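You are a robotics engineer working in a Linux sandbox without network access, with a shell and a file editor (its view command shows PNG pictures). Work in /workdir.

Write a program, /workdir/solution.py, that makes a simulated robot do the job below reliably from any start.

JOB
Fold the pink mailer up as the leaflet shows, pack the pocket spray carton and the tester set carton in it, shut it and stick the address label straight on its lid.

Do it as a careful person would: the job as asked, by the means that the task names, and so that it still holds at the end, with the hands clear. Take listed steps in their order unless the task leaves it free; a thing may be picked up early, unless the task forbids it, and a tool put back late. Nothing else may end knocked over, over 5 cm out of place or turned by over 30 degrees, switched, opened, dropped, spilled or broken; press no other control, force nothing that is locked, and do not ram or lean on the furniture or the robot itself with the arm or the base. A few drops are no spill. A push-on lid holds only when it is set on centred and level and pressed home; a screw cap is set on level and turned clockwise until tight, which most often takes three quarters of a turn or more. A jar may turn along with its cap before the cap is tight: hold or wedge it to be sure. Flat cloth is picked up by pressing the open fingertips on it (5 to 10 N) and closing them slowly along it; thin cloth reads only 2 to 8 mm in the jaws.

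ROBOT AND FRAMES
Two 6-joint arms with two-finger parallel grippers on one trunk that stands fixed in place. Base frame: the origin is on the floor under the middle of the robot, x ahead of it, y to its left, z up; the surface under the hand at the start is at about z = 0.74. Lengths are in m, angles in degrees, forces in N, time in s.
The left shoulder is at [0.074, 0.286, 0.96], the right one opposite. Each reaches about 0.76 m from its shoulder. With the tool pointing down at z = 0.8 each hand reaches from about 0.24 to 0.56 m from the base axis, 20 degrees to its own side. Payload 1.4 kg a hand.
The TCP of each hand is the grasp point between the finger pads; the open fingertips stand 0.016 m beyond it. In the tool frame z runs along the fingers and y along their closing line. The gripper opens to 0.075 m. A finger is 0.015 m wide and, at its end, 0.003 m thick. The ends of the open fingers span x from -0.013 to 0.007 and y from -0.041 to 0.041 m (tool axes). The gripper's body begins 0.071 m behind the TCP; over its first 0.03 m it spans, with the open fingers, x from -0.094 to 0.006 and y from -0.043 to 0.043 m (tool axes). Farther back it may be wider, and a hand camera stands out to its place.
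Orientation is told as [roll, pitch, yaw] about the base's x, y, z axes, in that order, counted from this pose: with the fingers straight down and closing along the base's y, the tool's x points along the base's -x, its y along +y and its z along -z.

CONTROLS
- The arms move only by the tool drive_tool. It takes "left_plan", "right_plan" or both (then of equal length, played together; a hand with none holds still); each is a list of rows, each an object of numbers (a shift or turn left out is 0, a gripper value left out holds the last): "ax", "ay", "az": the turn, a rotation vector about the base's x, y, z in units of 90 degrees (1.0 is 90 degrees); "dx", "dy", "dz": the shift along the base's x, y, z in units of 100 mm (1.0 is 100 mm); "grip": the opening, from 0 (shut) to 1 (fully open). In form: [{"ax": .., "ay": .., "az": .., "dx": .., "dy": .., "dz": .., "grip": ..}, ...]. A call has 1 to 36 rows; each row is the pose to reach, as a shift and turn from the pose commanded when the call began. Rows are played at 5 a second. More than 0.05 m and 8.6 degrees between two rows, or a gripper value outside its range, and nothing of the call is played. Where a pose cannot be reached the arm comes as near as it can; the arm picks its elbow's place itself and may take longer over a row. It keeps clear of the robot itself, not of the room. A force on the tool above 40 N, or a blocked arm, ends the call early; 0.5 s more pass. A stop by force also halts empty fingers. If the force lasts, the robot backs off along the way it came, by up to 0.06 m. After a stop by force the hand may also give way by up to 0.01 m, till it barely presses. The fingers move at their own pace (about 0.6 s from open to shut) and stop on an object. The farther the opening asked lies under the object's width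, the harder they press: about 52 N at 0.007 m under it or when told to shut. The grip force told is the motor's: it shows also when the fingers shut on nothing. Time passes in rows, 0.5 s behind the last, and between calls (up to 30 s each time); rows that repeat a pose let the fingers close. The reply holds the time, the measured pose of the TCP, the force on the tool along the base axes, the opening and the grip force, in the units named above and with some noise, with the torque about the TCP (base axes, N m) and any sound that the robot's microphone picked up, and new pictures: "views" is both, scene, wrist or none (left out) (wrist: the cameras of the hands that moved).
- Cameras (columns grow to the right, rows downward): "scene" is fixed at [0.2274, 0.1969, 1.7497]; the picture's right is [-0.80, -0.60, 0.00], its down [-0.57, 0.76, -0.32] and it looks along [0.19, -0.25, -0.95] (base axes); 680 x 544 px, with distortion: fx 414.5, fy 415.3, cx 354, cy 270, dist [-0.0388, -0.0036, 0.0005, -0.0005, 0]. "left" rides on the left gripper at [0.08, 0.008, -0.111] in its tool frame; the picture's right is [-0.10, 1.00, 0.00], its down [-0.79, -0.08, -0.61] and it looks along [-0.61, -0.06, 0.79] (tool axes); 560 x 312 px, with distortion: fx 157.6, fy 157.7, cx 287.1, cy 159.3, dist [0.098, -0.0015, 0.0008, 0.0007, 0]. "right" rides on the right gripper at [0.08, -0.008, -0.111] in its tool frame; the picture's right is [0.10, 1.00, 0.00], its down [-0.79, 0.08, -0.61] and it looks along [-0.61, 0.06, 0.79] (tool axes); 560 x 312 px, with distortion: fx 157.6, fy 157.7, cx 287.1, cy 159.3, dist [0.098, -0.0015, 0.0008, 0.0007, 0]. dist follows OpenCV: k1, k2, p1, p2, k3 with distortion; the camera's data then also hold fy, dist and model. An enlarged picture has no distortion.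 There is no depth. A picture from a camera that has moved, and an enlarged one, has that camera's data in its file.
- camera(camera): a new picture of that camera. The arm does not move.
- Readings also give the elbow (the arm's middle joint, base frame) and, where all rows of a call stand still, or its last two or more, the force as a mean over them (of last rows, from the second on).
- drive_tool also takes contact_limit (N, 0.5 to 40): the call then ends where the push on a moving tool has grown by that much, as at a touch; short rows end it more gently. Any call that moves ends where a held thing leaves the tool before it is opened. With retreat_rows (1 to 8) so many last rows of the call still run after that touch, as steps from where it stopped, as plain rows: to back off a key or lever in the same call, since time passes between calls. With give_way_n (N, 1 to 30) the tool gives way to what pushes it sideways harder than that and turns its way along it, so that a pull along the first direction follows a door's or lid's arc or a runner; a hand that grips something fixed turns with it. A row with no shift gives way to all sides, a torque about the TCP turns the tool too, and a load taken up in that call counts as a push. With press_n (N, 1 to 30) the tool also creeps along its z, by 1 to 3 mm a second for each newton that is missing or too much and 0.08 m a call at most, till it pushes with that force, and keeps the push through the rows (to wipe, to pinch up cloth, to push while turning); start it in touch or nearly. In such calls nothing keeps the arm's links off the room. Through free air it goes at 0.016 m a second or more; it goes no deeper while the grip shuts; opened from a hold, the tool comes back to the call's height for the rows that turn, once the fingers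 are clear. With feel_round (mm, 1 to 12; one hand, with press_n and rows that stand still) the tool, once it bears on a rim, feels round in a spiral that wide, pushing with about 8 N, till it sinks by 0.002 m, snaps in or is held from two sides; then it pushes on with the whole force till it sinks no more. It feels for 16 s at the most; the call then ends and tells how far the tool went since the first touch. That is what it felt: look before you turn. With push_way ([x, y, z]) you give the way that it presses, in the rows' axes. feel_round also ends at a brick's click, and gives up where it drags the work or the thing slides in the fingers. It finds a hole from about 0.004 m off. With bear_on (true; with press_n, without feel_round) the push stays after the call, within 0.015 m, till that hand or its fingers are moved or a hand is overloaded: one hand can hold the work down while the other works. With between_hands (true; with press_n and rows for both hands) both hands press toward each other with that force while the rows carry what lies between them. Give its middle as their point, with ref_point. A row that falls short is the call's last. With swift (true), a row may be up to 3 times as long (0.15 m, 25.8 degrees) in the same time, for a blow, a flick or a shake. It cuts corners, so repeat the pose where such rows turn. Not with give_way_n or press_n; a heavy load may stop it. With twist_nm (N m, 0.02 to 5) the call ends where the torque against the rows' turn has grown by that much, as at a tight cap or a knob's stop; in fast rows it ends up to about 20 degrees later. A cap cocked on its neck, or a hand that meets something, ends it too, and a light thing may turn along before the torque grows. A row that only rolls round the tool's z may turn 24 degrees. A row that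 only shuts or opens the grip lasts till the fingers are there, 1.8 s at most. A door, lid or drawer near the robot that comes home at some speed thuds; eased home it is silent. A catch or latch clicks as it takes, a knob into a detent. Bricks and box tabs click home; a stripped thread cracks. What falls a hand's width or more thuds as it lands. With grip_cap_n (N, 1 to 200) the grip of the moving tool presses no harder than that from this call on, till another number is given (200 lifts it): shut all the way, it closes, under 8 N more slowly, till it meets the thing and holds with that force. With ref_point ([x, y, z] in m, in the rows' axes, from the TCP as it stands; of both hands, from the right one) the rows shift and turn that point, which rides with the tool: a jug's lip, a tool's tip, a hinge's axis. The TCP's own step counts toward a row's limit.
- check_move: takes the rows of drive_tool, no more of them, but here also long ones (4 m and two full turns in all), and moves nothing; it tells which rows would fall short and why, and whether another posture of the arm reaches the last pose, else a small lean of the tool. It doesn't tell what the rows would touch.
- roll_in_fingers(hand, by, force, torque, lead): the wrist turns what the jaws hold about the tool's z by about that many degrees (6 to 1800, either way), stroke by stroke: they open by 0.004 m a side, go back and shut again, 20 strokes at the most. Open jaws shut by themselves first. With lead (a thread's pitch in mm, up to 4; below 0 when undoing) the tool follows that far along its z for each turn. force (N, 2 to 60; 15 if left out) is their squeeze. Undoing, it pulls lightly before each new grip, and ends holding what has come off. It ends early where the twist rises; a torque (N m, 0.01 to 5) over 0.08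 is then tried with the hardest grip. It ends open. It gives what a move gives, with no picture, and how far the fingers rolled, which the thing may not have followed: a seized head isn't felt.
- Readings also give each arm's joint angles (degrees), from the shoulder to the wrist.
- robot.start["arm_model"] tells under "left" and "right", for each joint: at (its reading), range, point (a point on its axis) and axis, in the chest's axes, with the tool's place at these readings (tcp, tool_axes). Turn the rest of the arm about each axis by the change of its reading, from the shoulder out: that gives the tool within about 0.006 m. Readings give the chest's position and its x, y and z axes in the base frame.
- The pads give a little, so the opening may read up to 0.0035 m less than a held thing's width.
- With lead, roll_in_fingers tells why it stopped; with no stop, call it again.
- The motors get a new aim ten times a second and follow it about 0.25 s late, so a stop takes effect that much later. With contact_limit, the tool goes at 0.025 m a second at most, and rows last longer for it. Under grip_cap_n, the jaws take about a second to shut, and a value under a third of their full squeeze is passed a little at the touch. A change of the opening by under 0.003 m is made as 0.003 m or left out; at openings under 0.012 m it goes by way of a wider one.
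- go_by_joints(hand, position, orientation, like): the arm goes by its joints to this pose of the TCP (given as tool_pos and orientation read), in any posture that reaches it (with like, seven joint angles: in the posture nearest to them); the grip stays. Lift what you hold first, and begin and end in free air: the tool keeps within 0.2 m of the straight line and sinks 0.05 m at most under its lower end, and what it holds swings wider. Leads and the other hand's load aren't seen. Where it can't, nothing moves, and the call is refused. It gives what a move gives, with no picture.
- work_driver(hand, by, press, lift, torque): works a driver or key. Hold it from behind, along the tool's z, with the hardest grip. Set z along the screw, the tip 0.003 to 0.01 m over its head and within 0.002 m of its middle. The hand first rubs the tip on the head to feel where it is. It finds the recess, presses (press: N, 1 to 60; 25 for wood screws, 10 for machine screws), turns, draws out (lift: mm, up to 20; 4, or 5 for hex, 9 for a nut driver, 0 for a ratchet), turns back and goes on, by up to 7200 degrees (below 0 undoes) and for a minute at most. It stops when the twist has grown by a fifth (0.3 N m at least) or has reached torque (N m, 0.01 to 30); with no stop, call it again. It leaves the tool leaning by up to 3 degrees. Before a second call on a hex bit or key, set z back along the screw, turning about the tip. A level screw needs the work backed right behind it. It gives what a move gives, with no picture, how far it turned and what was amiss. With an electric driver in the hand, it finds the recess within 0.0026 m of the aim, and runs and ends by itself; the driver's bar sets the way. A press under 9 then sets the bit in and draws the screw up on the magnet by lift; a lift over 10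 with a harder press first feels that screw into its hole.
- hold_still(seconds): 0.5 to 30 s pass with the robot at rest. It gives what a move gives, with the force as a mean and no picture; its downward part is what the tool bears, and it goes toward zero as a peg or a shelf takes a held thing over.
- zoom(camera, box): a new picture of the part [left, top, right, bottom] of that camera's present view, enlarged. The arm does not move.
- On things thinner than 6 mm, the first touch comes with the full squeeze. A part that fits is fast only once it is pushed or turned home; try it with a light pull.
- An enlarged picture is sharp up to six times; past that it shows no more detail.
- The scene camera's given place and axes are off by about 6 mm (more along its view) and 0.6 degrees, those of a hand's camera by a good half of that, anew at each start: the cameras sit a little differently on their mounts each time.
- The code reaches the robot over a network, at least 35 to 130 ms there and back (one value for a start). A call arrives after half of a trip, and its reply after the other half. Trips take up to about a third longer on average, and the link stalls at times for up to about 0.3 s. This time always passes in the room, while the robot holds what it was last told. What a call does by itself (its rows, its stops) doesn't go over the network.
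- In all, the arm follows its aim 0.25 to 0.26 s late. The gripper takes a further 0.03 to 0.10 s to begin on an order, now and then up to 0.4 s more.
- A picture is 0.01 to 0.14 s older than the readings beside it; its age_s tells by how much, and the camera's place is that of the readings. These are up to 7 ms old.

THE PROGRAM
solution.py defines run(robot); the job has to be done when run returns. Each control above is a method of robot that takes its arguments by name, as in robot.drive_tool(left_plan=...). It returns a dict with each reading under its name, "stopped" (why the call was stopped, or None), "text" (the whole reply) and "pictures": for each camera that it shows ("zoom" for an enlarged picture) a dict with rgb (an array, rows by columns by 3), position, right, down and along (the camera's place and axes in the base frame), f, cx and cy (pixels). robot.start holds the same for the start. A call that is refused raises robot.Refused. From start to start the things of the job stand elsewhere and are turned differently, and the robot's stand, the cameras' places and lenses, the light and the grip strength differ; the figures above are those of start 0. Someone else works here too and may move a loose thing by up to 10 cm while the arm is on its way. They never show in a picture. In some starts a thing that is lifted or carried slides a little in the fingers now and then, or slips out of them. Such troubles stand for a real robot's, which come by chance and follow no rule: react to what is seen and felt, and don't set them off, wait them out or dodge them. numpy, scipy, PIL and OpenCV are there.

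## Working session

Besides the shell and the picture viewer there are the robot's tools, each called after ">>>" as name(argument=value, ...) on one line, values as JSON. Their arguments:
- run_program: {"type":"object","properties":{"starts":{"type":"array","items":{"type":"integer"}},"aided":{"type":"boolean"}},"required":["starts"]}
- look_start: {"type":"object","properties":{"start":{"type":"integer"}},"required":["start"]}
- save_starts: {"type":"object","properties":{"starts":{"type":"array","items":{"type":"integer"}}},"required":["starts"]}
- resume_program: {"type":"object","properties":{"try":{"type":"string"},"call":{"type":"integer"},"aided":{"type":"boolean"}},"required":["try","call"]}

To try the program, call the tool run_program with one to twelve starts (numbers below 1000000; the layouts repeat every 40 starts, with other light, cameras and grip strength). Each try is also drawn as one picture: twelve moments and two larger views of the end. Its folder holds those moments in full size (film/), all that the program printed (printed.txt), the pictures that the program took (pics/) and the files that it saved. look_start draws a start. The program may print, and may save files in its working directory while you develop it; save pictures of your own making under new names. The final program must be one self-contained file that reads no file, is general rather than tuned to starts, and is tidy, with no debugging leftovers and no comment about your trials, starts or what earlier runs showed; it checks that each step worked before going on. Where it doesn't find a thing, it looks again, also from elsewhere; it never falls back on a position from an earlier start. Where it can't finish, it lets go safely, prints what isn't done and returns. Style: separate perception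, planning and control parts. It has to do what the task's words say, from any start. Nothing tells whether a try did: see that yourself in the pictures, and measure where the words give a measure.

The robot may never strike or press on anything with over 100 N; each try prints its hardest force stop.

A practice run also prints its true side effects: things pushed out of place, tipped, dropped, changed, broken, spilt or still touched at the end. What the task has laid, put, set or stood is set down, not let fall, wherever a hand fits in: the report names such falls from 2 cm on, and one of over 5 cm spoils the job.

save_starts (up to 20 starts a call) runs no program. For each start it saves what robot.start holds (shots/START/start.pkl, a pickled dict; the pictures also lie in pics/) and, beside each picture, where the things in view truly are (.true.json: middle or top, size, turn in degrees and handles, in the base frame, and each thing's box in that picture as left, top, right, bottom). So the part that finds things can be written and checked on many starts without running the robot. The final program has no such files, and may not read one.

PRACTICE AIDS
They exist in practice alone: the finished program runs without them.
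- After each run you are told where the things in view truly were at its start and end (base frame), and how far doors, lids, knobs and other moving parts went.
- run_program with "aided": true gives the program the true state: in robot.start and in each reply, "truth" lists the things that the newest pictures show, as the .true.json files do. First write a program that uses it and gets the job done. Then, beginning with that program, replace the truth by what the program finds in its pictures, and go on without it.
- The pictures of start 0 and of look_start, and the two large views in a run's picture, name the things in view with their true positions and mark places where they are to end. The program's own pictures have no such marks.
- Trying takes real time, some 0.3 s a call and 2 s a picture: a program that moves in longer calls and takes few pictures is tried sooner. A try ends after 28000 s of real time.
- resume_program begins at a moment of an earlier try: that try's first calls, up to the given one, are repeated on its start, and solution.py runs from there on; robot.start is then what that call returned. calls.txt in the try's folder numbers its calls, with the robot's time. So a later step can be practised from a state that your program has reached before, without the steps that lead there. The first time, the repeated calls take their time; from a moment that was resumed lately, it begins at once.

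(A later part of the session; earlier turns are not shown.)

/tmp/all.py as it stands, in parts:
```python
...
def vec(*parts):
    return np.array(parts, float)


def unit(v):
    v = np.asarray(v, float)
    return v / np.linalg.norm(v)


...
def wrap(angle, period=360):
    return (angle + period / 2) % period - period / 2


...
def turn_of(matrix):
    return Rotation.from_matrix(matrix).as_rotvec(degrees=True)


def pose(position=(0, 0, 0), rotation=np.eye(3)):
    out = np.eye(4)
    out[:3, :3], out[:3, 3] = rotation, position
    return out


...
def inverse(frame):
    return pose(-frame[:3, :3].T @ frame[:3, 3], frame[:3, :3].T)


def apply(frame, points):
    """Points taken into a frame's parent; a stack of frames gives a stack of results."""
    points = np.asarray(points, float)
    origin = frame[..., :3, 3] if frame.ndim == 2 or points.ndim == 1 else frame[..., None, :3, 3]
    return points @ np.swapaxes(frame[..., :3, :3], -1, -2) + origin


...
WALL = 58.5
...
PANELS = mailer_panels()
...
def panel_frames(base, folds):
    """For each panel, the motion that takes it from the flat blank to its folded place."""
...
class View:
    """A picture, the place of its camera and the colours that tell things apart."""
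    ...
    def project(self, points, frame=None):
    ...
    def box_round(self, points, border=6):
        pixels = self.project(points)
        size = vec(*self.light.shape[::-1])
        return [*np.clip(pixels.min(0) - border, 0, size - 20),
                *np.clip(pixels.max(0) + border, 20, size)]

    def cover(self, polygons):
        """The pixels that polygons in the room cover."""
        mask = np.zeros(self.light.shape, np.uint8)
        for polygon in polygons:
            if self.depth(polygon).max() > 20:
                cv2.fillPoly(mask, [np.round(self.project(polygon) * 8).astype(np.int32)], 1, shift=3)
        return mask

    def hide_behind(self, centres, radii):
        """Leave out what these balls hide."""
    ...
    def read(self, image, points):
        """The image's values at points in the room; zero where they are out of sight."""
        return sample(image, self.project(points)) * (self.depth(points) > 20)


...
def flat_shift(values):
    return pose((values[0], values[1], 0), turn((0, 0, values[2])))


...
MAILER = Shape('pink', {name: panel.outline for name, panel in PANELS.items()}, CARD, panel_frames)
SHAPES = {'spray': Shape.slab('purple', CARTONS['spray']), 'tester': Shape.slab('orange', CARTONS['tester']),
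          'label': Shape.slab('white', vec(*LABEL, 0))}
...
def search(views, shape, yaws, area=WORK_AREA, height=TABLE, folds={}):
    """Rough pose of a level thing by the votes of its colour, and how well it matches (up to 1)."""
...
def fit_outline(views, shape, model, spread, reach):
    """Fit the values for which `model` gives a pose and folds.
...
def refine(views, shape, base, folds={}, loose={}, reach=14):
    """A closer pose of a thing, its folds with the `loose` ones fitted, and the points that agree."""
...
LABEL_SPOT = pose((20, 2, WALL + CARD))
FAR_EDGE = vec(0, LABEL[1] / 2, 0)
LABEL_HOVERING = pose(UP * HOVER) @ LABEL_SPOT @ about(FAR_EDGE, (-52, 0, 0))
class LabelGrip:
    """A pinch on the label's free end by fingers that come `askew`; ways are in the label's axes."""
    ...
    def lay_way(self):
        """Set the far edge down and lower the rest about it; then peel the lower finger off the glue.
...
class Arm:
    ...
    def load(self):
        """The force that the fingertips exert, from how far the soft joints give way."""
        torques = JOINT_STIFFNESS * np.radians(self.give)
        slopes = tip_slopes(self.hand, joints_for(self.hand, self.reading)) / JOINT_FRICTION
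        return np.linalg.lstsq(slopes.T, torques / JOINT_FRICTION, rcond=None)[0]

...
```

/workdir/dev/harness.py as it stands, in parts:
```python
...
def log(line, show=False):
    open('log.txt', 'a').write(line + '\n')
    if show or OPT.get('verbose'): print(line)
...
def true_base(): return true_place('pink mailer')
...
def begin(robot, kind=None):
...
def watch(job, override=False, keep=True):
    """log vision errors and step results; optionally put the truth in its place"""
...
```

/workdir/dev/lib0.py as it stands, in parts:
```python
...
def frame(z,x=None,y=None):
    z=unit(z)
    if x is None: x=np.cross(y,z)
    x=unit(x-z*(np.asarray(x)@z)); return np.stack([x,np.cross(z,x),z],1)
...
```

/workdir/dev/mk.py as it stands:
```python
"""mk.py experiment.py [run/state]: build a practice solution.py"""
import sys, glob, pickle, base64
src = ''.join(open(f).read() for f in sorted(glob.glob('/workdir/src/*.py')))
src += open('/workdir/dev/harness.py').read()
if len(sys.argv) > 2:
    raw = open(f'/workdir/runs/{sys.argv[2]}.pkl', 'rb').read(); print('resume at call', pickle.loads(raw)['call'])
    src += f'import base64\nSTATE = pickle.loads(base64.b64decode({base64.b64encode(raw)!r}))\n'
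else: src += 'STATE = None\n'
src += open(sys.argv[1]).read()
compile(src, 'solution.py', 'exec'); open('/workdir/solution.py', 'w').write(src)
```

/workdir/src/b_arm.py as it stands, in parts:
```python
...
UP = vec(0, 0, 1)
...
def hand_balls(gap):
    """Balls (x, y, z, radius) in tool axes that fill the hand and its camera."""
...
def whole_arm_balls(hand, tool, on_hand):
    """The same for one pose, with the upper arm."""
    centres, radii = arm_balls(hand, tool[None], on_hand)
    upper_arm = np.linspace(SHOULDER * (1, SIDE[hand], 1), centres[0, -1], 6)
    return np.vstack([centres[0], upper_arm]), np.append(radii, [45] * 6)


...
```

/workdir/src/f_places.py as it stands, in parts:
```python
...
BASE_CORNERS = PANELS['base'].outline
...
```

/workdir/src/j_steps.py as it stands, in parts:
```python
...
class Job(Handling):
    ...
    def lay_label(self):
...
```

View /tmp/m1.png

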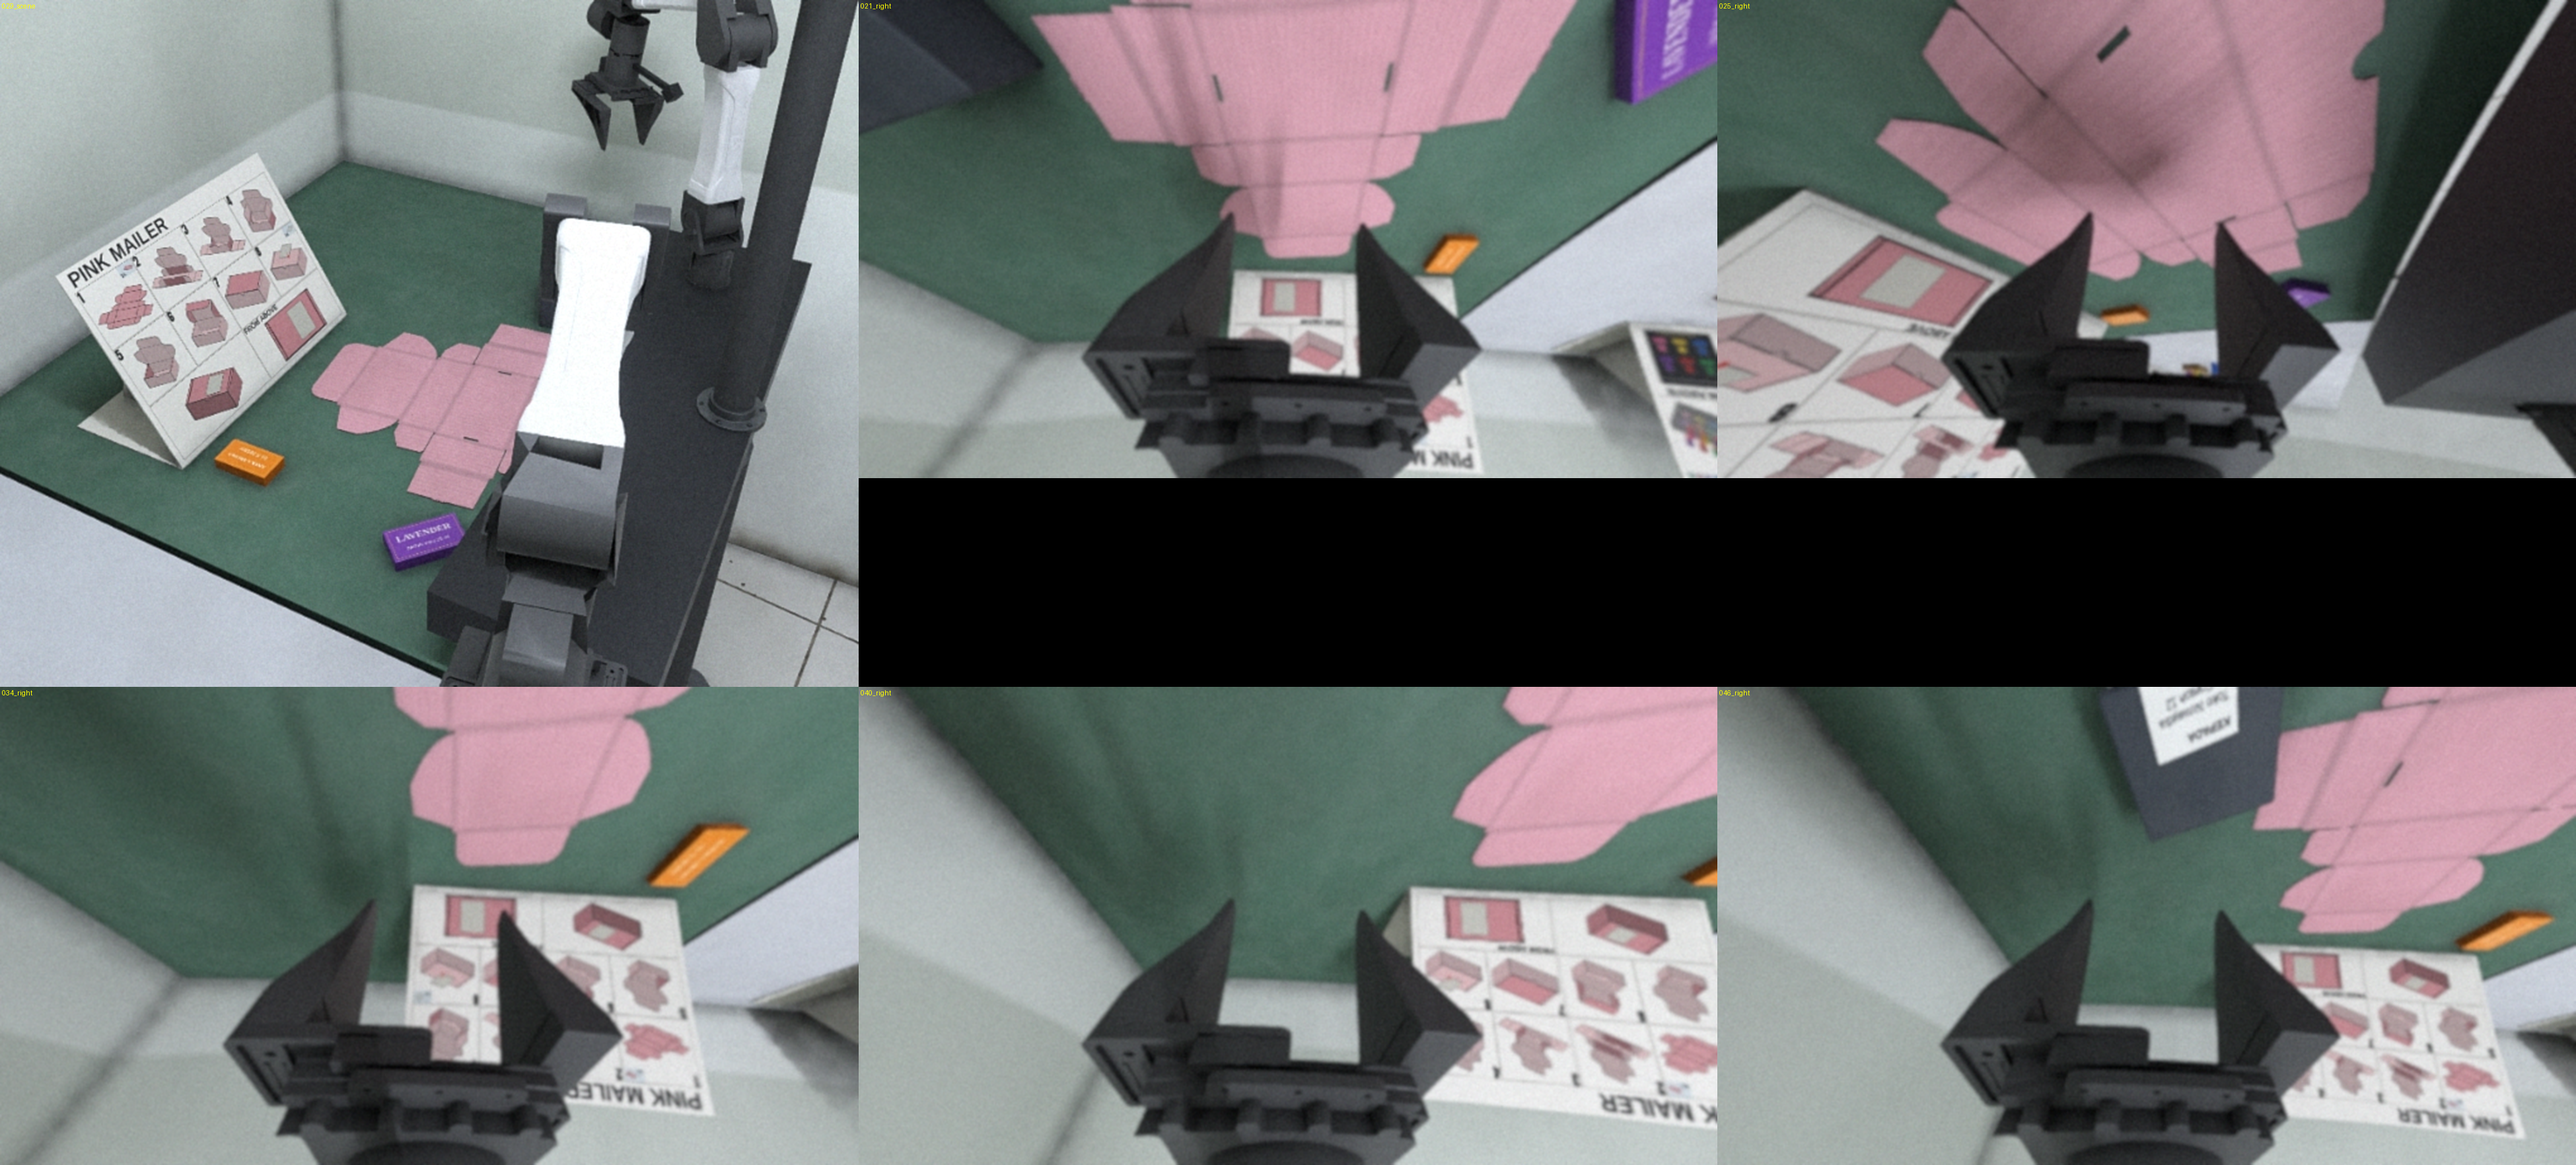

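View /tmp/m2.png

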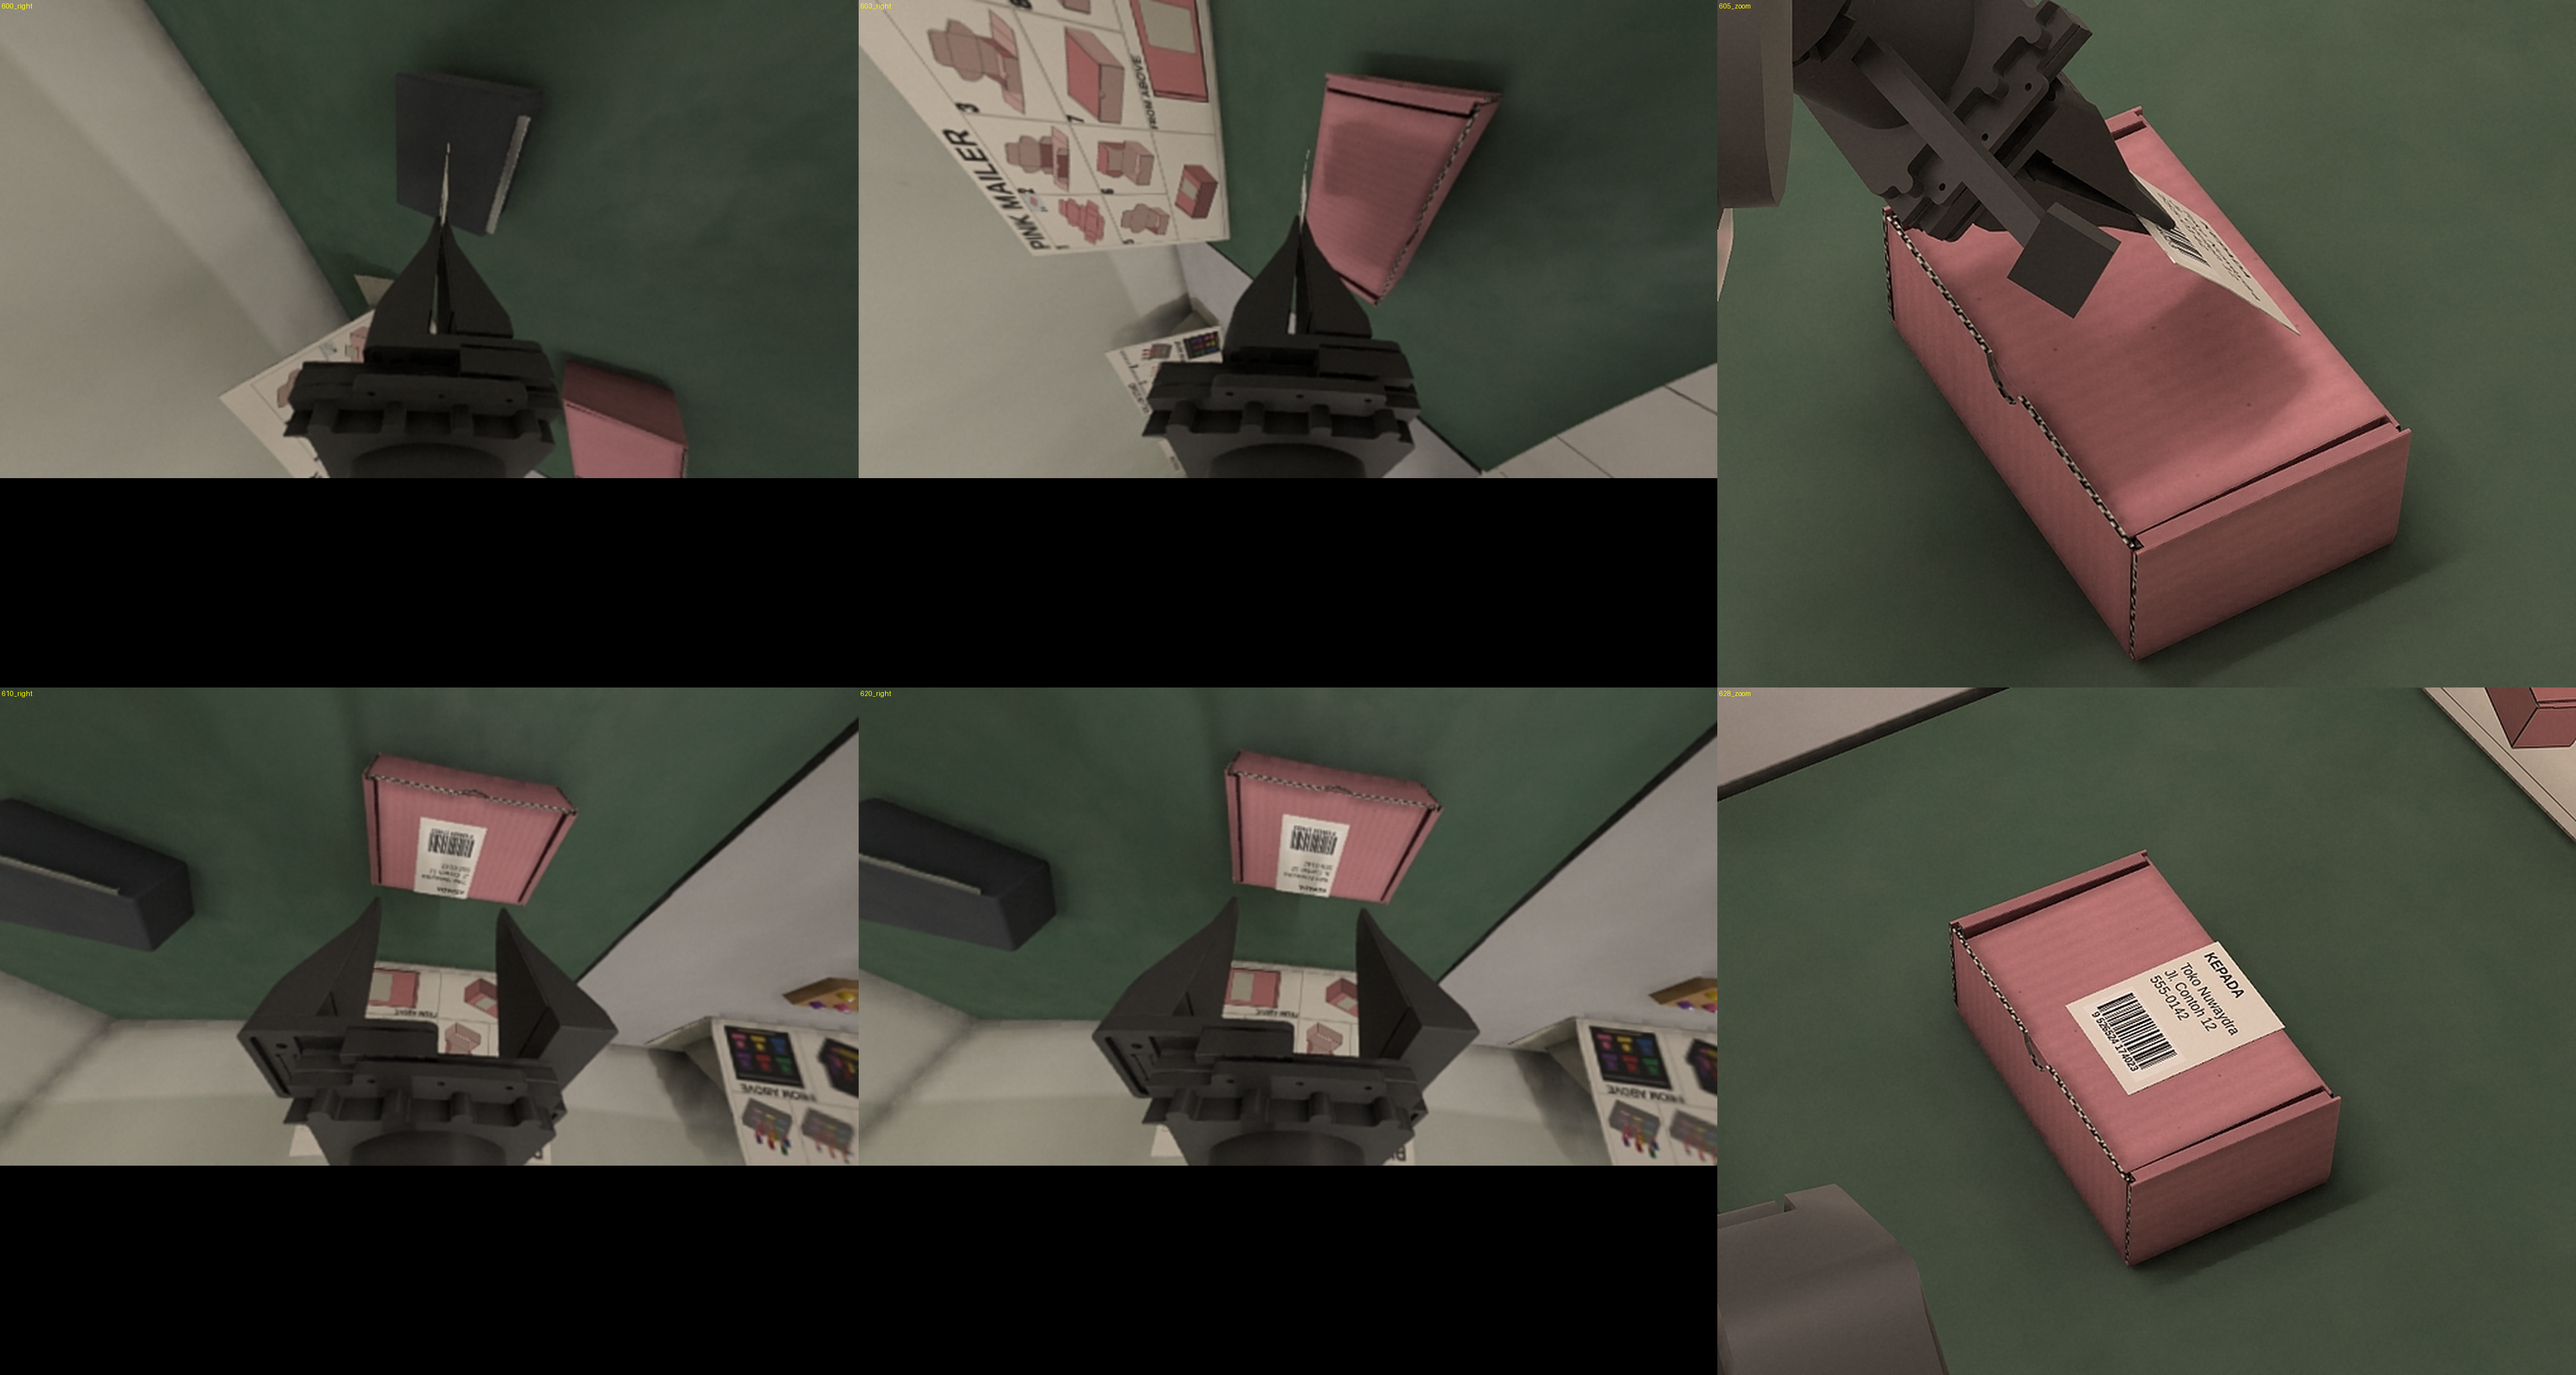

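```bash
cd /workdir && cat dev/x2.py; ls dev/*.py | tr '\n' ' '; sed -n 330,375p src/c_see.py; cat > dev/x3.py <<'E'
def run(robot):
    job = begin(robot); watch(job)
    g = job.look_at_hovering_label
    def show(tag):
        job.rig.robot.camera(camera='right'); job.rig.robot.camera(camera='scene')
        t = SEEN['address label']; inv = inverse(true_base())
        c = apply(inv @ LAST['gauge'], vec(*t['centre']) * 1000)
        a = job.rig['right']
        print(tag, 'label', c, 'yaw', wrap(t['yaw'] - SEEN['pink mailer']['yaw']), 'tilt', t['tilt'], 'z', t['foot_top_z'], 'tip', apply(inv, a.tip), 'lag', inv[:3,:3] @ a.lag, 'base err', (inv @ job.base)[:2, 3])
    def hov():
        s = g(); print('shift', job.base[:3, :3].T @ s, 'meant', LABEL_HOVERING[:3, 3]); show('hover'); return s
    job.look_at_hovering_label = hov
    go = job.go
    def slow(hand, *stops, **k):
        if len(stops) > 10:
            for i, s in enumerate(stops):
                go(hand, s, **k)
                if i in (0, 1, 3, 5, 6, 7, 9, 12): show(str(i))
        else: go(hand, *stops, **k)
    job.go = slow
    job.lay_label(); show('end')
E
python dev/mk.py dev/x3.py 183_start80/s23
```

```text
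def run(robot):
    job = begin(robot); watch(job)
    move = job.rig.move
    def spy(ways, **k):
        r = move(ways, **k)
        if len(ways) == 2: print(len(ways['left']), *[f'{h[0]}{np.linalg.norm(job.rig[h].lag):.0f}/{np.linalg.norm(job.rig[h].load):.0f}N' for h in HANDS], end=' | ')
        return r
    job.rig.move = spy
    job.insist(job.calibrate, HIGH_LOOKS); job.find_things(); job.insist(job.lay_out_blank); print(open('log.txt').read())
dev/dry.py dev/e1.py dev/e2.py dev/ed.py dev/env.py dev/harness.py dev/lay.py dev/lg.py dev/lib0.py dev/mk.py dev/mont.py dev/off.py dev/rect.py dev/state.py dev/vb.py dev/vb2.py dev/vb3.py dev/x1.py dev/x2.py dev/x3.py dev/x4.py dev/x5.py dev/x6.py dev/x7.py     values, _, agreed = fit_outline([view], shape, model, (4, 4, 2, 4), 14)
    return model(values)[0] if agreed > 40 else place


def locate(views, shape, base, folds={}, loose={}):
    """Pose and folds of a thing last known at `base`, also if it was moved; None if it isn't seen."""
    found = refine(views, shape, base, folds, loose)
    if agreement(views, shape, *found[:2]) < 0.93:
        rough = search(views, shape, yaw_of(base) + np.arange(-36, 37, 6), around(base, 124),
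                       base[2, 3], folds)[0]
        other = refine(views, shape, rough, folds, loose)
        if explained(views, shape, *other[:2]) > 1.03 * explained(views, shape, *found[:2]):
            found = other
    return found[:2] if agreement(views, shape, *found[:2]) > 0.7 and found[2] >= 20 else None


def was_moved(views, shape, base, folds={}):
    """Whether pictures from close by, which may show little of a thing, speak against its pose."""
    spots = shape.points('spots', base, folds)
    votes = np.array([view.read(view.votes(shape.colour), spots) for view in views])
    found, _, agreed = refine(views, shape, base, folds)
    return (votes < 0).sum() > 0.12 * max(abs(votes).sum(), 60) or (agreed > 25 and apart(found, base, 50) > 10)


def fold_evidence(view, base, folds):
    """How well a picture bears out the mailer's shape: the area of the right colour, and its edges."""
    frames = panel_frames(base, folds)
    pixel = view.depth(base[:3, 3]) / view.focal[0]
    area = explained([view], MAILER, base, folds) * pixel ** 2
    points = np.vstack([apply(frames[name], face.edge) for name, face in MAILER.faces.items()])
    ways = np.vstack([face.ways @ frames[name][:3, :3].T for name, face in MAILER.faces.items()])
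    seen = view.read(view.clear, points) > 0.99
    for name, face in MAILER.faces.items():
        back = inverse(frames[name])
        seen &= ~face.hides(apply(back, view.frame[:3, 3]), apply(back, points))
    pixels, normals = edge_normals(view, points[seen], ways[seen])
    once = np.unique(np.round(pixels * pixel / CELL), axis=0, return_index=True)[1]
    pixels, normals = pixels[once], normals[once]
    across = sample(view.light, pixels[:, None] + normals[:, None] * np.arange(-3.0, 4)[:, None])
    steps = abs(across[:, 2:] - across[:, :-2]).max(1)
    return area / 40 + (np.minimum(steps / 0.12, 1) - 0.4).sum()


def fit_fold(views, base, folds, loose, creases, angles):
    """Pose and folds of the mailer when some creases, all alike, may stand at any of these angles."""
    def evidence(fit):
resume at call 565
```

>>> resume_program(try="183_start80", call=565, aided=true)

```text
start 80: the program ran to its end; ended at 1326 s after 70 calls; force stops 0; side effects: none; picture: runs/184_start80/film.png
truly, at the start (base frame, m): pink mailer middle [0.38, -0.168, 0.741], turned 91.0 degrees; pocket spray carton middle [0.27, 0.19, 0.749], turned -132.0 degrees; pink mailer inside top [0.376, -0.168, 0.742], turned 91.0 degrees; tester set carton middle [0.451, 0.222, 0.748], turned 76.0 degrees; address label middle [0.459, -0.388, 0.815], turned -117.0 degrees; pink mailer back wall middle [0.299, -0.169, 0.741], turned to -0.0 degrees (shut 90.0, open 0.0); pink mailer lid middle [0.22, -0.17, 0.741], turned to -0.0 degrees (shut 90.0, open 0.0); pink mailer right back ear middle [0.3, -0.062, 0.741], turned to 0.0 degrees (shut 90.0, open 0.0); pink mailer right lid wing middle [0.218, -0.071, 0.741], turned to 0.0 degrees (shut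 90.0, open 0.0); pink mailer left back ear middle [0.302, -0.275, 0.741], turned to 0.0 degrees (shut 90.0, open 0.0); pink mailer left lid wing middle [0.221, -0.268, 0.741], turned to 0.0 degrees (shut 90.0, open 0.0); pink mailer right outer wall middle [0.379, -0.051, 0.741], turned to -0.0 degrees (shut 90.0, open 0.0); pink mailer tuck flap middle [0.145, -0.171, 0.741], turned to -0.0 degrees (shut 90.0, open 0.0); pink mailer right inner wall middle [0.378, 0.012, 0.741], turned to -0.0 degrees (shut 90.0, open 0.0); pink mailer left outer wall middle [0.381, -0.284, 0.741], turned to -0.0 degrees (shut 90.0, open 0.0); pink mailer right wall top middle [0.378, -0.019, 0.741], turned to -0.0 degrees (shut 90.0, open 0.0)
truly, at the end (base frame, m): pink mailer middle [0.389, -0.001, 0.741], turned -92.0 degrees; pocket spray carton middle [0.402, 0.005, 0.751], turned 89.0 degrees; pink mailer inside top [0.393, -0.001, 0.742], turned -92.0 degrees; tester set carton middle [0.4, 0.006, 0.769], turned -91.0 degrees; address label middle [0.403, -0.011, 0.8], turned -92.0 degrees; pink mailer lid middle [0.389, -0.001, 0.798], turned to 91.5 degrees (shut 90.0, open 0.0); pink mailer right wall top middle [0.386, -0.085, 0.799], turned to 95.3 degrees (shut 90.0, open 0.0); pink mailer tuck flap middle [0.34, 0.001, 0.769], turned to 88.1 degrees (shut 90.0, open 0.0); pink mailer front wall middle [0.337, 0.001, 0.77], turned to 89.3 degrees (shut 90.0, open 0.0); pink mailer right lid wing middle [0.387, -0.075, 0.776], turned to 97.3 degrees (shut 90.0, open 0.0); pink mailer back wall middle [0.44, -0.002, 0.771], turned to 91.0 degrees (shut 90.0, open 0.0); pink mailer right inner wall middle [0.386, -0.082, 0.771], turned to 84.0 degrees (shut 90.0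, open 0.0); pink mailer left wall top middle [0.392, 0.084, 0.8], turned to 84.3 degrees (shut 90.0, open 0.0); pink mailer right outer wall middle [0.386, -0.088, 0.771], turned to 89.6 degrees (shut 90.0, open 0.0); pink mailer right front ear middle [0.357, -0.084, 0.769], turned to 89.4 degrees (shut 90.0, open 0.0); pink mailer left lid wing middle [0.392, 0.073, 0.776], turned to 99.9 degrees (shut 90.0, open 0.0)
truly, parts that move: pink mailer back wall turns from 90 (shut) to 0 (open) degrees: -0 at the start, -0.2 to 138.1 on the way, 91 at the end; pink mailer lid turns from 90 (shut) to 0 (open) degrees: -0 at the start, -14.3 to 91.5 on the way, 91.5 at the end; pink mailer right back ear turns from 90 (shut) to 0 (open) degrees: 0 at the start, -4.4 to 145.4 on the way, 89.5 at the end; pink mailer right lid wing turns from 90 (shut) to 0 (open) degrees: 0 at the start, -0.6 to 164.2 on the way, 97.3 at the end; pink mailer left back ear turns from 90 (shut) to 0 (open) degrees: 0 at the start, -4.4 to 144.3 on the way, 89.5 at the end; pink mailer left lid wing turns from 90 (shut) to 0 (open) degrees: 0 at the start, -0.5 to 168.5 on the way, 99.9 at the end; pink mailer right outer wall turns from 90 (shut) to 0 (open) degrees: -0 at the start, -0 to 90.4 on the way, 89.6 at the end; pink mailer tuck flap turns from 90 (shut) to 0 (open) degrees: -0 at the start, -2.2 to 115.1 on the way, 88.1 at the end
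0 label [382.3  83.4 168. ] yaw -25.0 tilt 63 z [0.873, 0.944] tip [381.1  73.5 187.9] lag [-1.9 -0.7  0.7] base err [-0.  -2.5]
1 label [375.8  69.2 194. ] yaw -24.0 tilt 63 z [0.898, 0.969] tip [373.2  59.  212.5] lag [ 0.1 -1.2  1.6] base err [-0.  -2.5]
3 label [318.3  82.2 185. ] yaw -21.0 tilt 62 z [0.89, 0.961] tip [316.5  72.4 204.7] lag [ 0.5 -0.2 -1.2] base err [-0.  -2.5]
5 label [259.2  86.1 175. ] yaw -16.0 tilt 60 z [0.879, 0.95] tip [257.2  76.2 193.6] lag [ 0.3  1.3 -1.2] base err [-0.  -2.5]
6 label [228.1  86.  169. ] yaw -15.0 tilt 59 z [0.874, 0.944] tip [225.9  75.7 188.4] lag [ 0.9  0.8 -1.6] base err [-0.  -2.5]
7 label [196.2  82.9 164. ] yaw -13.0 tilt 58 z [0.87, 0.939] tip [194.5  72.3 183.6] lag [ 1.6  0.7 -2.6] base err [-0.  -2.5]
9 label [135.8  65.8 150. ] yaw -9.0 tilt 56 z [0.856, 0.924] tip [134.2  55.9 169.2] lag [ 0.6  2.3 -0.1] base err [-0.  -2.5]
12 label [ 46.1  26.6 134. ] yaw -2.0 tilt 52 z [0.842, 0.906] tip [ 45.2  15.1 152.7] lag [ 1.9  1.9 -2.2] base err [-0.  -2.5]
shift [-11.5  17.6   0. ] meant [ 20.   17.4 107.6]
hover label [ 17.7   8.6 109. ] yaw 0.0 tilt 51 z [0.817, 0.88] tip [ 18.3  -1.2 127.6] lag [ 1.6 -0.5 -2.5] base err [-0.  -2.5]
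0 label [  8.1  27.3 109. ] yaw 0.0 tilt 51 z [0.817, 0.88] tip [  8.4  17.1 127.8] lag [ 0.1 -1.2 -2.7] base err [-0.  -2.5]
1 label [ 8.1 27.3 97. ] yaw 0.0 tilt 51 z [0.805, 0.868] tip [  8.2  16.7 116. ] lag [ 0.3 -0.8 -3.9] base err [-0.  -2.5]
3 label [ 9.3 20.3 81. ] yaw 0.0 tilt 29 z [0.799, 0.842] tip [ 7.2  1.  89.8] lag [ 1.2 -2.  -2.6] base err [-0.  -2.5]
5 label [ 9.4 18.3 69. ] yaw 0.0 tilt 5 z [0.799, 0.82] tip [ 7.1 -3.5 67.8] lag [ 1.3 -3.3 -3.2] base err [-0.  -2.5]
6 label [ 9.4 16.3 68. ] yaw 0.0 tilt 1 z [0.8, 0.816] tip [ 9.1  2.9 71.8] lag [-0.6  0.   0.4] base err [-0.  -2.5]
7 label [ 9.4 17.3 72. ] yaw 0.0 tilt 8 z [0.801, 0.822] tip [ 9.2  1.4 70.1] lag [-0.7  0.  -0.9] base err [-0.  -2.5]
9 label [ 9.3 21.3 71. ] yaw 0.0 tilt 3 z [0.799, 0.823] tip [ 8.8  3.  67.4] lag [ 0.7 -1.9 -5.7] base err [ 1.  -2.4]
12 label [ 9.5 14.3 60. ] yaw 0.0 tilt 3 z [0.799, 0.802] tip [ 11.8 -12.   98.2] lag [-2.3 -1.7  4.9] base err [ 1.  -4.4]
end label [ 9.5 14.3 60. ] yaw 0.0 tilt 3 z [0.799, 0.802] tip [ 11.8 -12.   98.2] lag [-2.3 -1.7  4.9] base err [ 1.  -4.4]
```

```bash
cd /workdir && cat > dev/x3.py <<'E'
def run(robot):
    job = begin(robot); watch(job)
    def hov():
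        job.rig.robot.camera(camera='right'); job.rig.robot.camera(camera='scene')
        t = SEEN['address label']; inv = inverse(true_base())
        print('true', apply(inv @ LAST['gauge'], vec(*t['centre']) * 1000), t['tilt'])
        shape, meant = SHAPES['label'], job.base @ LABEL_HOVERING
        view = job.rig.view('scene', job.overviews[-1].box_round(apply(job.base, BASE_CORNERS * 1.4 + UP * WALL)))
        found, _, agreed = refine([view], shape, meant, reach=20)
        print('found', (inverse(job.base) @ found)[:3, 3], turn_of((inverse(meant) @ found)[:3, :3]), agreed, 'cam', apply(inverse(job.base), view.frame[:3, 3]))
        im = view.rgb.copy(); im[view.clear == 0] //= 2; im[..., 2][view.colours['white']] = 255
        base = refine([view], MAILER, job.base, job.folds)[0]; print('base', (inverse(job.base) @ base)[:3, 3])
        for p, c in ((meant, (0, 255, 0)), (found, (255, 0, 0))):
            cv2.polylines(im, [np.int32(view.project(apply(p, shape.faces['top'].outline)))], True, c)
        for n, f in panel_frames(base, job.folds).items():
            if n in ('lid', 'front'): cv2.polylines(im, [np.int32(view.project(apply(f, PANELS[n].outline)))], True, (255, 255, 0))
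        cv2.imwrite('fit.png', im[..., ::-1])
        raise SystemExit
    job.look_at_hovering_label = hov
    try: job.lay_label()
    except SystemExit: pass
E
python dev/mk.py dev/x3.py 183_start80/s23; grep -n -A22 "^def plan_look" src/f_places.py; grep -n -B1 -A28 "^def lid_stage" src/f_places.py; grep -n -A14 "^def plan_rest" src/*.py
```

```text
resume at call 565
246:def plan_look(room, target, inward, forward=10, yaw=0):
247-    """A pose from which the hand's camera has a point in view, as near the given lean as there is room."""
248-    options = [(abs(more) / 15 + abs(ahead) / 10 + abs(distance - 115) / 25,
249-                lean(room.hand, inward + more, forward + ahead, yaw), distance)
250-               for more in (0, -15, 15, -30) for ahead in (0, -10, 12, 24) for distance in (115, 85, 150, 200)]
251-    tools = np.array([tip_at(target - rotation[:, 2] * distance, rotation) for _, rotation, distance in options])
252-    costs = (shortfall(room.clearances(tools).min(1), 22, 4) + shortfall(joint_room(room.hand, tools), 10, 2)
253-             + [option[0] for option in options])
254-    return tools[costs.argmin()]
102-
103:def lid_stage(hand, grip=None):
104-    """Both hands fold the wings, `hand` shuts the lid and the right one lays the label."""
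105-    ways = {each: holding_way(each, 'tuck', TRAY) + wing_way(each) for each in HANDS}
106-    lid = LidWays(hand, {'tuck': 48})
107-    ways[hand] += tuck_way(hand) + lid.bend() + lid.swing() + lid.home()
108-    ways[OTHER[hand]] += anchor_way(OTHER[hand]) + side_anchor_way(OTHER[hand])
109-    if grip:
110-        ways['right'] += [stop.placed(LABEL_SPOT) for stop in grip.lay_way()]
111-    return Stage(LID_AWAY, TRAY, ways)
112-
113-
114-def plan_label(table, label, bases):
115-    """The grip that best takes the label and lays it on the mailer at one of these poses.
116-
117-    Gives the grips with their costs at each pose."""
118-    options = []
119-    for flip in (-1, 1):
120-        for askew in range(-60, 61, 15):
121-            def taking(slope):
122-                grip = LabelGrip(slope, askew, flip)
123-                tools = label @ np.array([stop.tool for stop in grip.take_way()])
124-                trunk = Room('right', hand_balls(40), []).clearances(tools).min()
125-                return (shortfall(joint_room('right', tools).min(), 10, 2.5) + shortfall(trunk, 15, 4)
126-                        + ((slope - 58) / 8) ** 2 + (askew / 25) ** 2), slope
127-
128-            cost, slope = min(map(taking, range(40, 76, 5)))
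129-            options.append((cost, LabelGrip(slope, askew, flip)))
130-    rated = []
131-    for cost, grip in sorted(options, key=lambda option: option[0])[:8]:
src/e_plan.py:115:def plan_rest(hand, eye):
src/e_plan.py-116-    """A pose for the idle arm in which it hides little of the table from a camera at `eye`."""
src/e_plan.py-117-    rays = np.array([unit(spot - eye) for spot in level_grid((230, -280), (560, 300), 40, TABLE).reshape(-1, 3)])
src/e_plan.py-118-
src/e_plan.py-119-    def hidden(tool):
src/e_plan.py-120-        centres, radii = whole_arm_balls(hand, tool, hand_balls(FULL_GAP))
src/e_plan.py-121-        return (np.linalg.norm(np.cross(centres - eye, rays[:, None]), axis=2) < radii).any(1).mean()
src/e_plan.py-122-
src/e_plan.py-123-    tools = tool_pose(hand, RESTING_JOINTS)
src/e_plan.py-124-    return tools[np.argmin([hidden(tool) + 0.1 * k for k, tool in enumerate(tools)])]
```

>>> resume_program(try="183_start80", call=565, aided=true)

```text
start 80: the program ran to its end; ended at 1291 s after 9 calls; force stops 0; side effects: order label is still touched; picture: runs/185_start80/film.png
truly, at the start (base frame, m): pink mailer middle [0.38, -0.168, 0.741], turned 91.0 degrees; pocket spray carton middle [0.27, 0.19, 0.749], turned -132.0 degrees; pink mailer inside top [0.376, -0.168, 0.742], turned 91.0 degrees; tester set carton middle [0.451, 0.222, 0.748], turned 76.0 degrees; address label middle [0.459, -0.388, 0.815], turned -117.0 degrees; pink mailer back wall middle [0.299, -0.169, 0.741], turned to -0.0 degrees (shut 90.0, open 0.0); pink mailer lid middle [0.22, -0.17, 0.741], turned to -0.0 degrees (shut 90.0, open 0.0); pink mailer right back ear middle [0.3, -0.062, 0.741], turned to 0.0 degrees (shut 90.0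, open 0.0); pink mailer right lid wing middle [0.218, -0.071, 0.741], turned to 0.0 degrees (shut 90.0, open 0.0); pink mailer left back ear middle [0.302, -0.275, 0.741], turned to 0.0 degrees (shut 90.0, open 0.0); pink mailer left lid wing middle [0.221, -0.268, 0.741], turned to 0.0 degrees (shut 90.0, open 0.0); pink mailer right outer wall middle [0.379, -0.051, 0.741], turned to -0.0 degrees (shut 90.0, open 0.0); pink mailer tuck flap middle [0.145, -0.171, 0.741], turned to -0.0 degrees (shut 90.0, open 0.0); pink mailer right inner wall middle [0.378, 0.012, 0.741], turned to -0.0 degrees (shut 90.0, open 0.0); pink mailer left outer wall middle [0.381, -0.284, 0.741], turned to -0.0 degrees (shut 90.0, open 0.0); pink mailer right wall top middle [0.378, -0.019, 0.741], turned to -0.0 degrees (shut 90.0, open 0.0)
truly, at the end (base frame, m): pink mailer middle [0.387, -0.002, 0.741], turned -92.0 degrees; address label middle [0.395, -0.02, 0.849], turned -92.0 degrees; pink mailer lid middle [0.388, -0.002, 0.798], turned to 91.3 degrees (shut 90.0, open 0.0); pink mailer right wall top middle [0.385, -0.086, 0.799], turned to 95.4 degrees (shut 90.0, open 0.0); pink mailer tuck flap middle [0.338, 0.0, 0.769], turned to 88.3 degrees (shut 90.0, open 0.0); pink mailer front wall middle [0.336, 0.0, 0.77], turned to 89.2 degrees (shut 90.0, open 0.0); pink mailer right lid wing middle [0.385, -0.076, 0.776], turned to 97.3 degrees (shut 90.0, open 0.0); pink mailer right inner wall middle [0.385, -0.083, 0.771], turned to 83.9 degrees (shut 90.0, open 0.0); pink mailer back wall middle [0.438, -0.003, 0.771], turned to 91.2 degrees (shut 90.0, open 0.0); pink mailer right front ear middle [0.355, -0.085, 0.769], turned to 89.4 degrees (shut 90.0, open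 0.0); pink mailer right outer wall middle [0.385, -0.089, 0.771], turned to 89.6 degrees (shut 90.0, open 0.0); pink mailer left wall top middle [0.39, 0.083, 0.8], turned to 84.3 degrees (shut 90.0, open 0.0); pink mailer left lid wing middle [0.39, 0.072, 0.776], turned to 99.9 degrees (shut 90.0, open 0.0); pink mailer left inner wall middle [0.39, 0.08, 0.772], turned to 95.0 degrees (shut 90.0, open 0.0); pink mailer left front ear middle [0.361, 0.084, 0.769], turned to 89.4 degrees (shut 90.0, open 0.0); pink mailer left outer wall middle [0.39, 0.086, 0.771], turned to 89.6 degrees (shut 90.0, open 0.0)
truly, parts that move: pink mailer back wall turns from 90 (shut) to 0 (open) degrees: -0 at the start, -0 to 91.2 on the way, 91.2 at the end; pink mailer lid turns from 90 (shut) to 0 (open) degrees: -0 at the start, -0 to 91.3 on the way, 91.3 at the end; pink mailer right back ear turns from 90 (shut) to 0 (open) degrees: 0 at the start, 0 to 0 on the way, 0 at the end; pink mailer right lid wing turns from 90 (shut) to 0 (open) degrees: 0 at the start, 0 to 97.3 on the way, 97.3 at the end; pink mailer left back ear turns from 90 (shut) to 0 (open) degrees: 0 at the start, 0 to 0 on the way, 0 at the end; pink mailer left lid wing turns from 90 (shut) to 0 (open) degrees: 0 at the start, 0 to 99.9 on the way, 99.9 at the end; pink mailer right outer wall turns from 90 (shut) to 0 (open) degrees: -0 at the start, -0 to 89.6 on the way, 89.6 at the end; pink mailer tuck flap turns from 90 (shut) to 0 (open) degrees: -0 at the start, -0 to 88.3 on the way, 88.3 at the end
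true [ 17.7   8.6 109. ] 52
found [ 31.9   1.5 128. ] [0.  0.  0.2] 31 cam [ 593.5 -366.1  831.9]
base [0.5 1.6 0. ]
```

```bash
cd /workdir && cat dev/env.py | head -20; cat runs/183_start80/pics/605_zoom.json | head -c 700; cat > dev/hv.py <<'E'
import glob, json, pickle, re, sys, os
exec(''.join(open(f).read() for f in sorted(glob.glob('/workdir/src/*.py'))))
np.set_printoptions(precision=1, suppress=True)
def pic(f):
    d = json.load(open(f[:-4] + '.json')); d['rgb'] = cv2.imread(f)[..., ::-1]; return d
for d in sorted(glob.glob('/workdir/runs/1[6-9]*_start*')):
    if not os.path.exists(d + '/s23.pkl') or not os.path.exists(d + '/s25.pkl'): continue
    m = re.search(r'END .* la\((.*?)\)', open(d + '/log.txt').read())
    if not m: continue
    S = pickle.load(open(d + '/s23.pkl', 'rb')); zs = sorted(glob.glob(d + '/pics/*_zoom.png'))
    view = View(pic(zs[-2]), S['gains']['scene']); view.frame = S['scene_error'] @ view.told
    base, folds = S['job']['base'], S['job']['folds']; g = LabelGrip(*S['grip'])
    tool = base @ LABEL_SPOT @ g.lay_way()[1].tool
    view.hide_behind(*whole_arm_balls('right', tool, hand_balls(0)))
    shape, meant = SHAPES['label'], base @ LABEL_HOVERING
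    old, _, agreed = refine([view], shape, meant, reach=20)
    out = []
    for spread in ((5, 5, 1.5, 0.01, 2), (5, 5, 2, 2, 2)):
        def model(v): return pose(v[:3]) @ meant @ flat_shift((0, v[3], v[4])), {}
        v, info, ag = fit_outline([view], shape, model, spread, 20); out.append((model(v)[0], ag, v))
    view.clear &= 1 - view.cover([apply(old, shape.faces['top'].outline * 1.2)])
    b = refine([view], MAILER, base, folds)[0]
    sh = lambda f: (base[:3, :3].T @ (apply(b @ LABEL_HOVERING, FAR_EDGE) - apply(f, FAR_EDGE)))[:2]
    fin = vec(*map(float, m[1].split(',')))[:2] - (20, 2); raw = fin - sh(old) * (agreed > 12)
    eye = unit(apply(inverse(meant), view.frame[:3, 3]))
    print(d[-12:], 'facing %.2f' % eye[2], 'none', raw, 'old', fin, agreed, *[f'new {raw + sh(f)} {ag}' for f, ag, v in out], out[1][2][2:])
E
python dev/hv.py
```

```text
import glob
exec(''.join(open(f).read() for f in sorted(glob.glob('/workdir/src/*.py'))))
np.set_printoptions(precision=1, suppress=True, linewidth=220)
{"position": [0.0083, -0.5785, 1.5689], "right": [0.8536, -0.5209, 0.0], "down": [-0.397, -0.6506, -0.6474], "along": [0.3372, 0.5526, -0.7622], "f": 2418.5, "cx": 266.8, "cy": 320.4, "age_s": 0.09}/160_start22 facing 0.40 none [-2.  -2.8] old [0. 3.] 52 new [0.6 1.5] 51 new [0.5 1.8] 51 [ 1.1 -1.2 -0. ]
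/160_start23 facing 0.49 none [  1.1 -18.3] old [  0. -11.] 53 new [ -0.9 -12. ] 53 new [ -0.6 -11.7] 53 [ 1.7 -1.7 -0.6]
/160_start24 facing 0.33 none [ 2.5 -7.8] old [2. 2.] 42 new [-0.6 -2.3] 43 new [-0.6 -2.2] 43 [-0.1 -0.5  0.1]
/177_start21 facing 0.53 none [ 3.  -3.3] old [0. 2.] 54 new [0.3 1.7] 53 new [0.2 1.8] 54 [ 1.7 -1.5 -0.1]
/177_start46 facing 0.49 none [  5.6 -10.4] old [ 3. -1.] 49 new [ 3.4 -2.1] 49 new [ 3.3 -1.6] 49 [ 2.1 -2.  -1.6]
/177_start50 facing 0.51 none [ 6.  -1.9] old [5. 2.] 53 new [5. 2.] 53 new [4.9 2. ] 53 [ 0.7 -0.6  0.4]
/177_start60 facing 0.35 none [ 2.4 -3.6] old [-1.  4.] 49 new [-0.3  1.4] 49 new [-0.3  1.5] 49 [ 0.3 -0.6 -0.5]
/177_start61 facing 0.37 none [2.7 4.8] old [1. 5.] 51 new [1.  5.1] 51 new [0.9 5.3] 51 [ 0.7 -0.6 -0. ]
/177_start65 facing 0.45 none [ 2.2 -8.1] old [4. 0.] 51 new [ 3.6 -1.5] 51 new [ 3.7 -1.1] 51 [ 1.5 -1.6  0.4]
/183_start80 facing 0.14 none [ 1.1 -6.4] old [-8. 10.] 31 new [ 5.8 -0.1] 32 new [ 5.7 -0.1] 32 [-0.2 -0.3  1. ]
/183_start81 facing 0.59 none [ 3.5 -2.2] old [1. 0.] 52 new [1.1 0.1] 52 new [1.1 0.2] 52 [ 1.4 -1.   0.1]
/183_start82 facing 0.55 none [-1.5 -6.6] old [0. 0.] 53 new [ 0.6 -0.3] 53 new [ 0.4 -0.2] 53 [ 1.1 -1.1 -0.3]
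/183_start83 facing 0.58 none [-1.2 -3.6] old [1. 3.] 55 new [1.3 2.6] 54 new [1.2 2.7] 54 [ 1.1 -1.3 -1. ]
/183_start85 facing 0.52 none [ 0.4 -3.3] old [ 2. -3.] 51 new [ 0.8 -2.9] 51 new [-0.2 -2.9] 51 [ 1.9 -1.4 -0.2]
/183_start87 facing 0.36 none [ -6.2 -12.1] old [0. 5.] 45 new [ 2.1 -0.3] 46 new [ 2.1 -0.4] 46 [-0.5 -0.4  0.5]
/183_start88 facing 0.48 none [ 4.1 -7.2] old [0. 0.] 47 new [ 0.1 -0.8] 47 new [ 0.1 -0.6] 47 [ 1.3 -1.3 -0.2]
```

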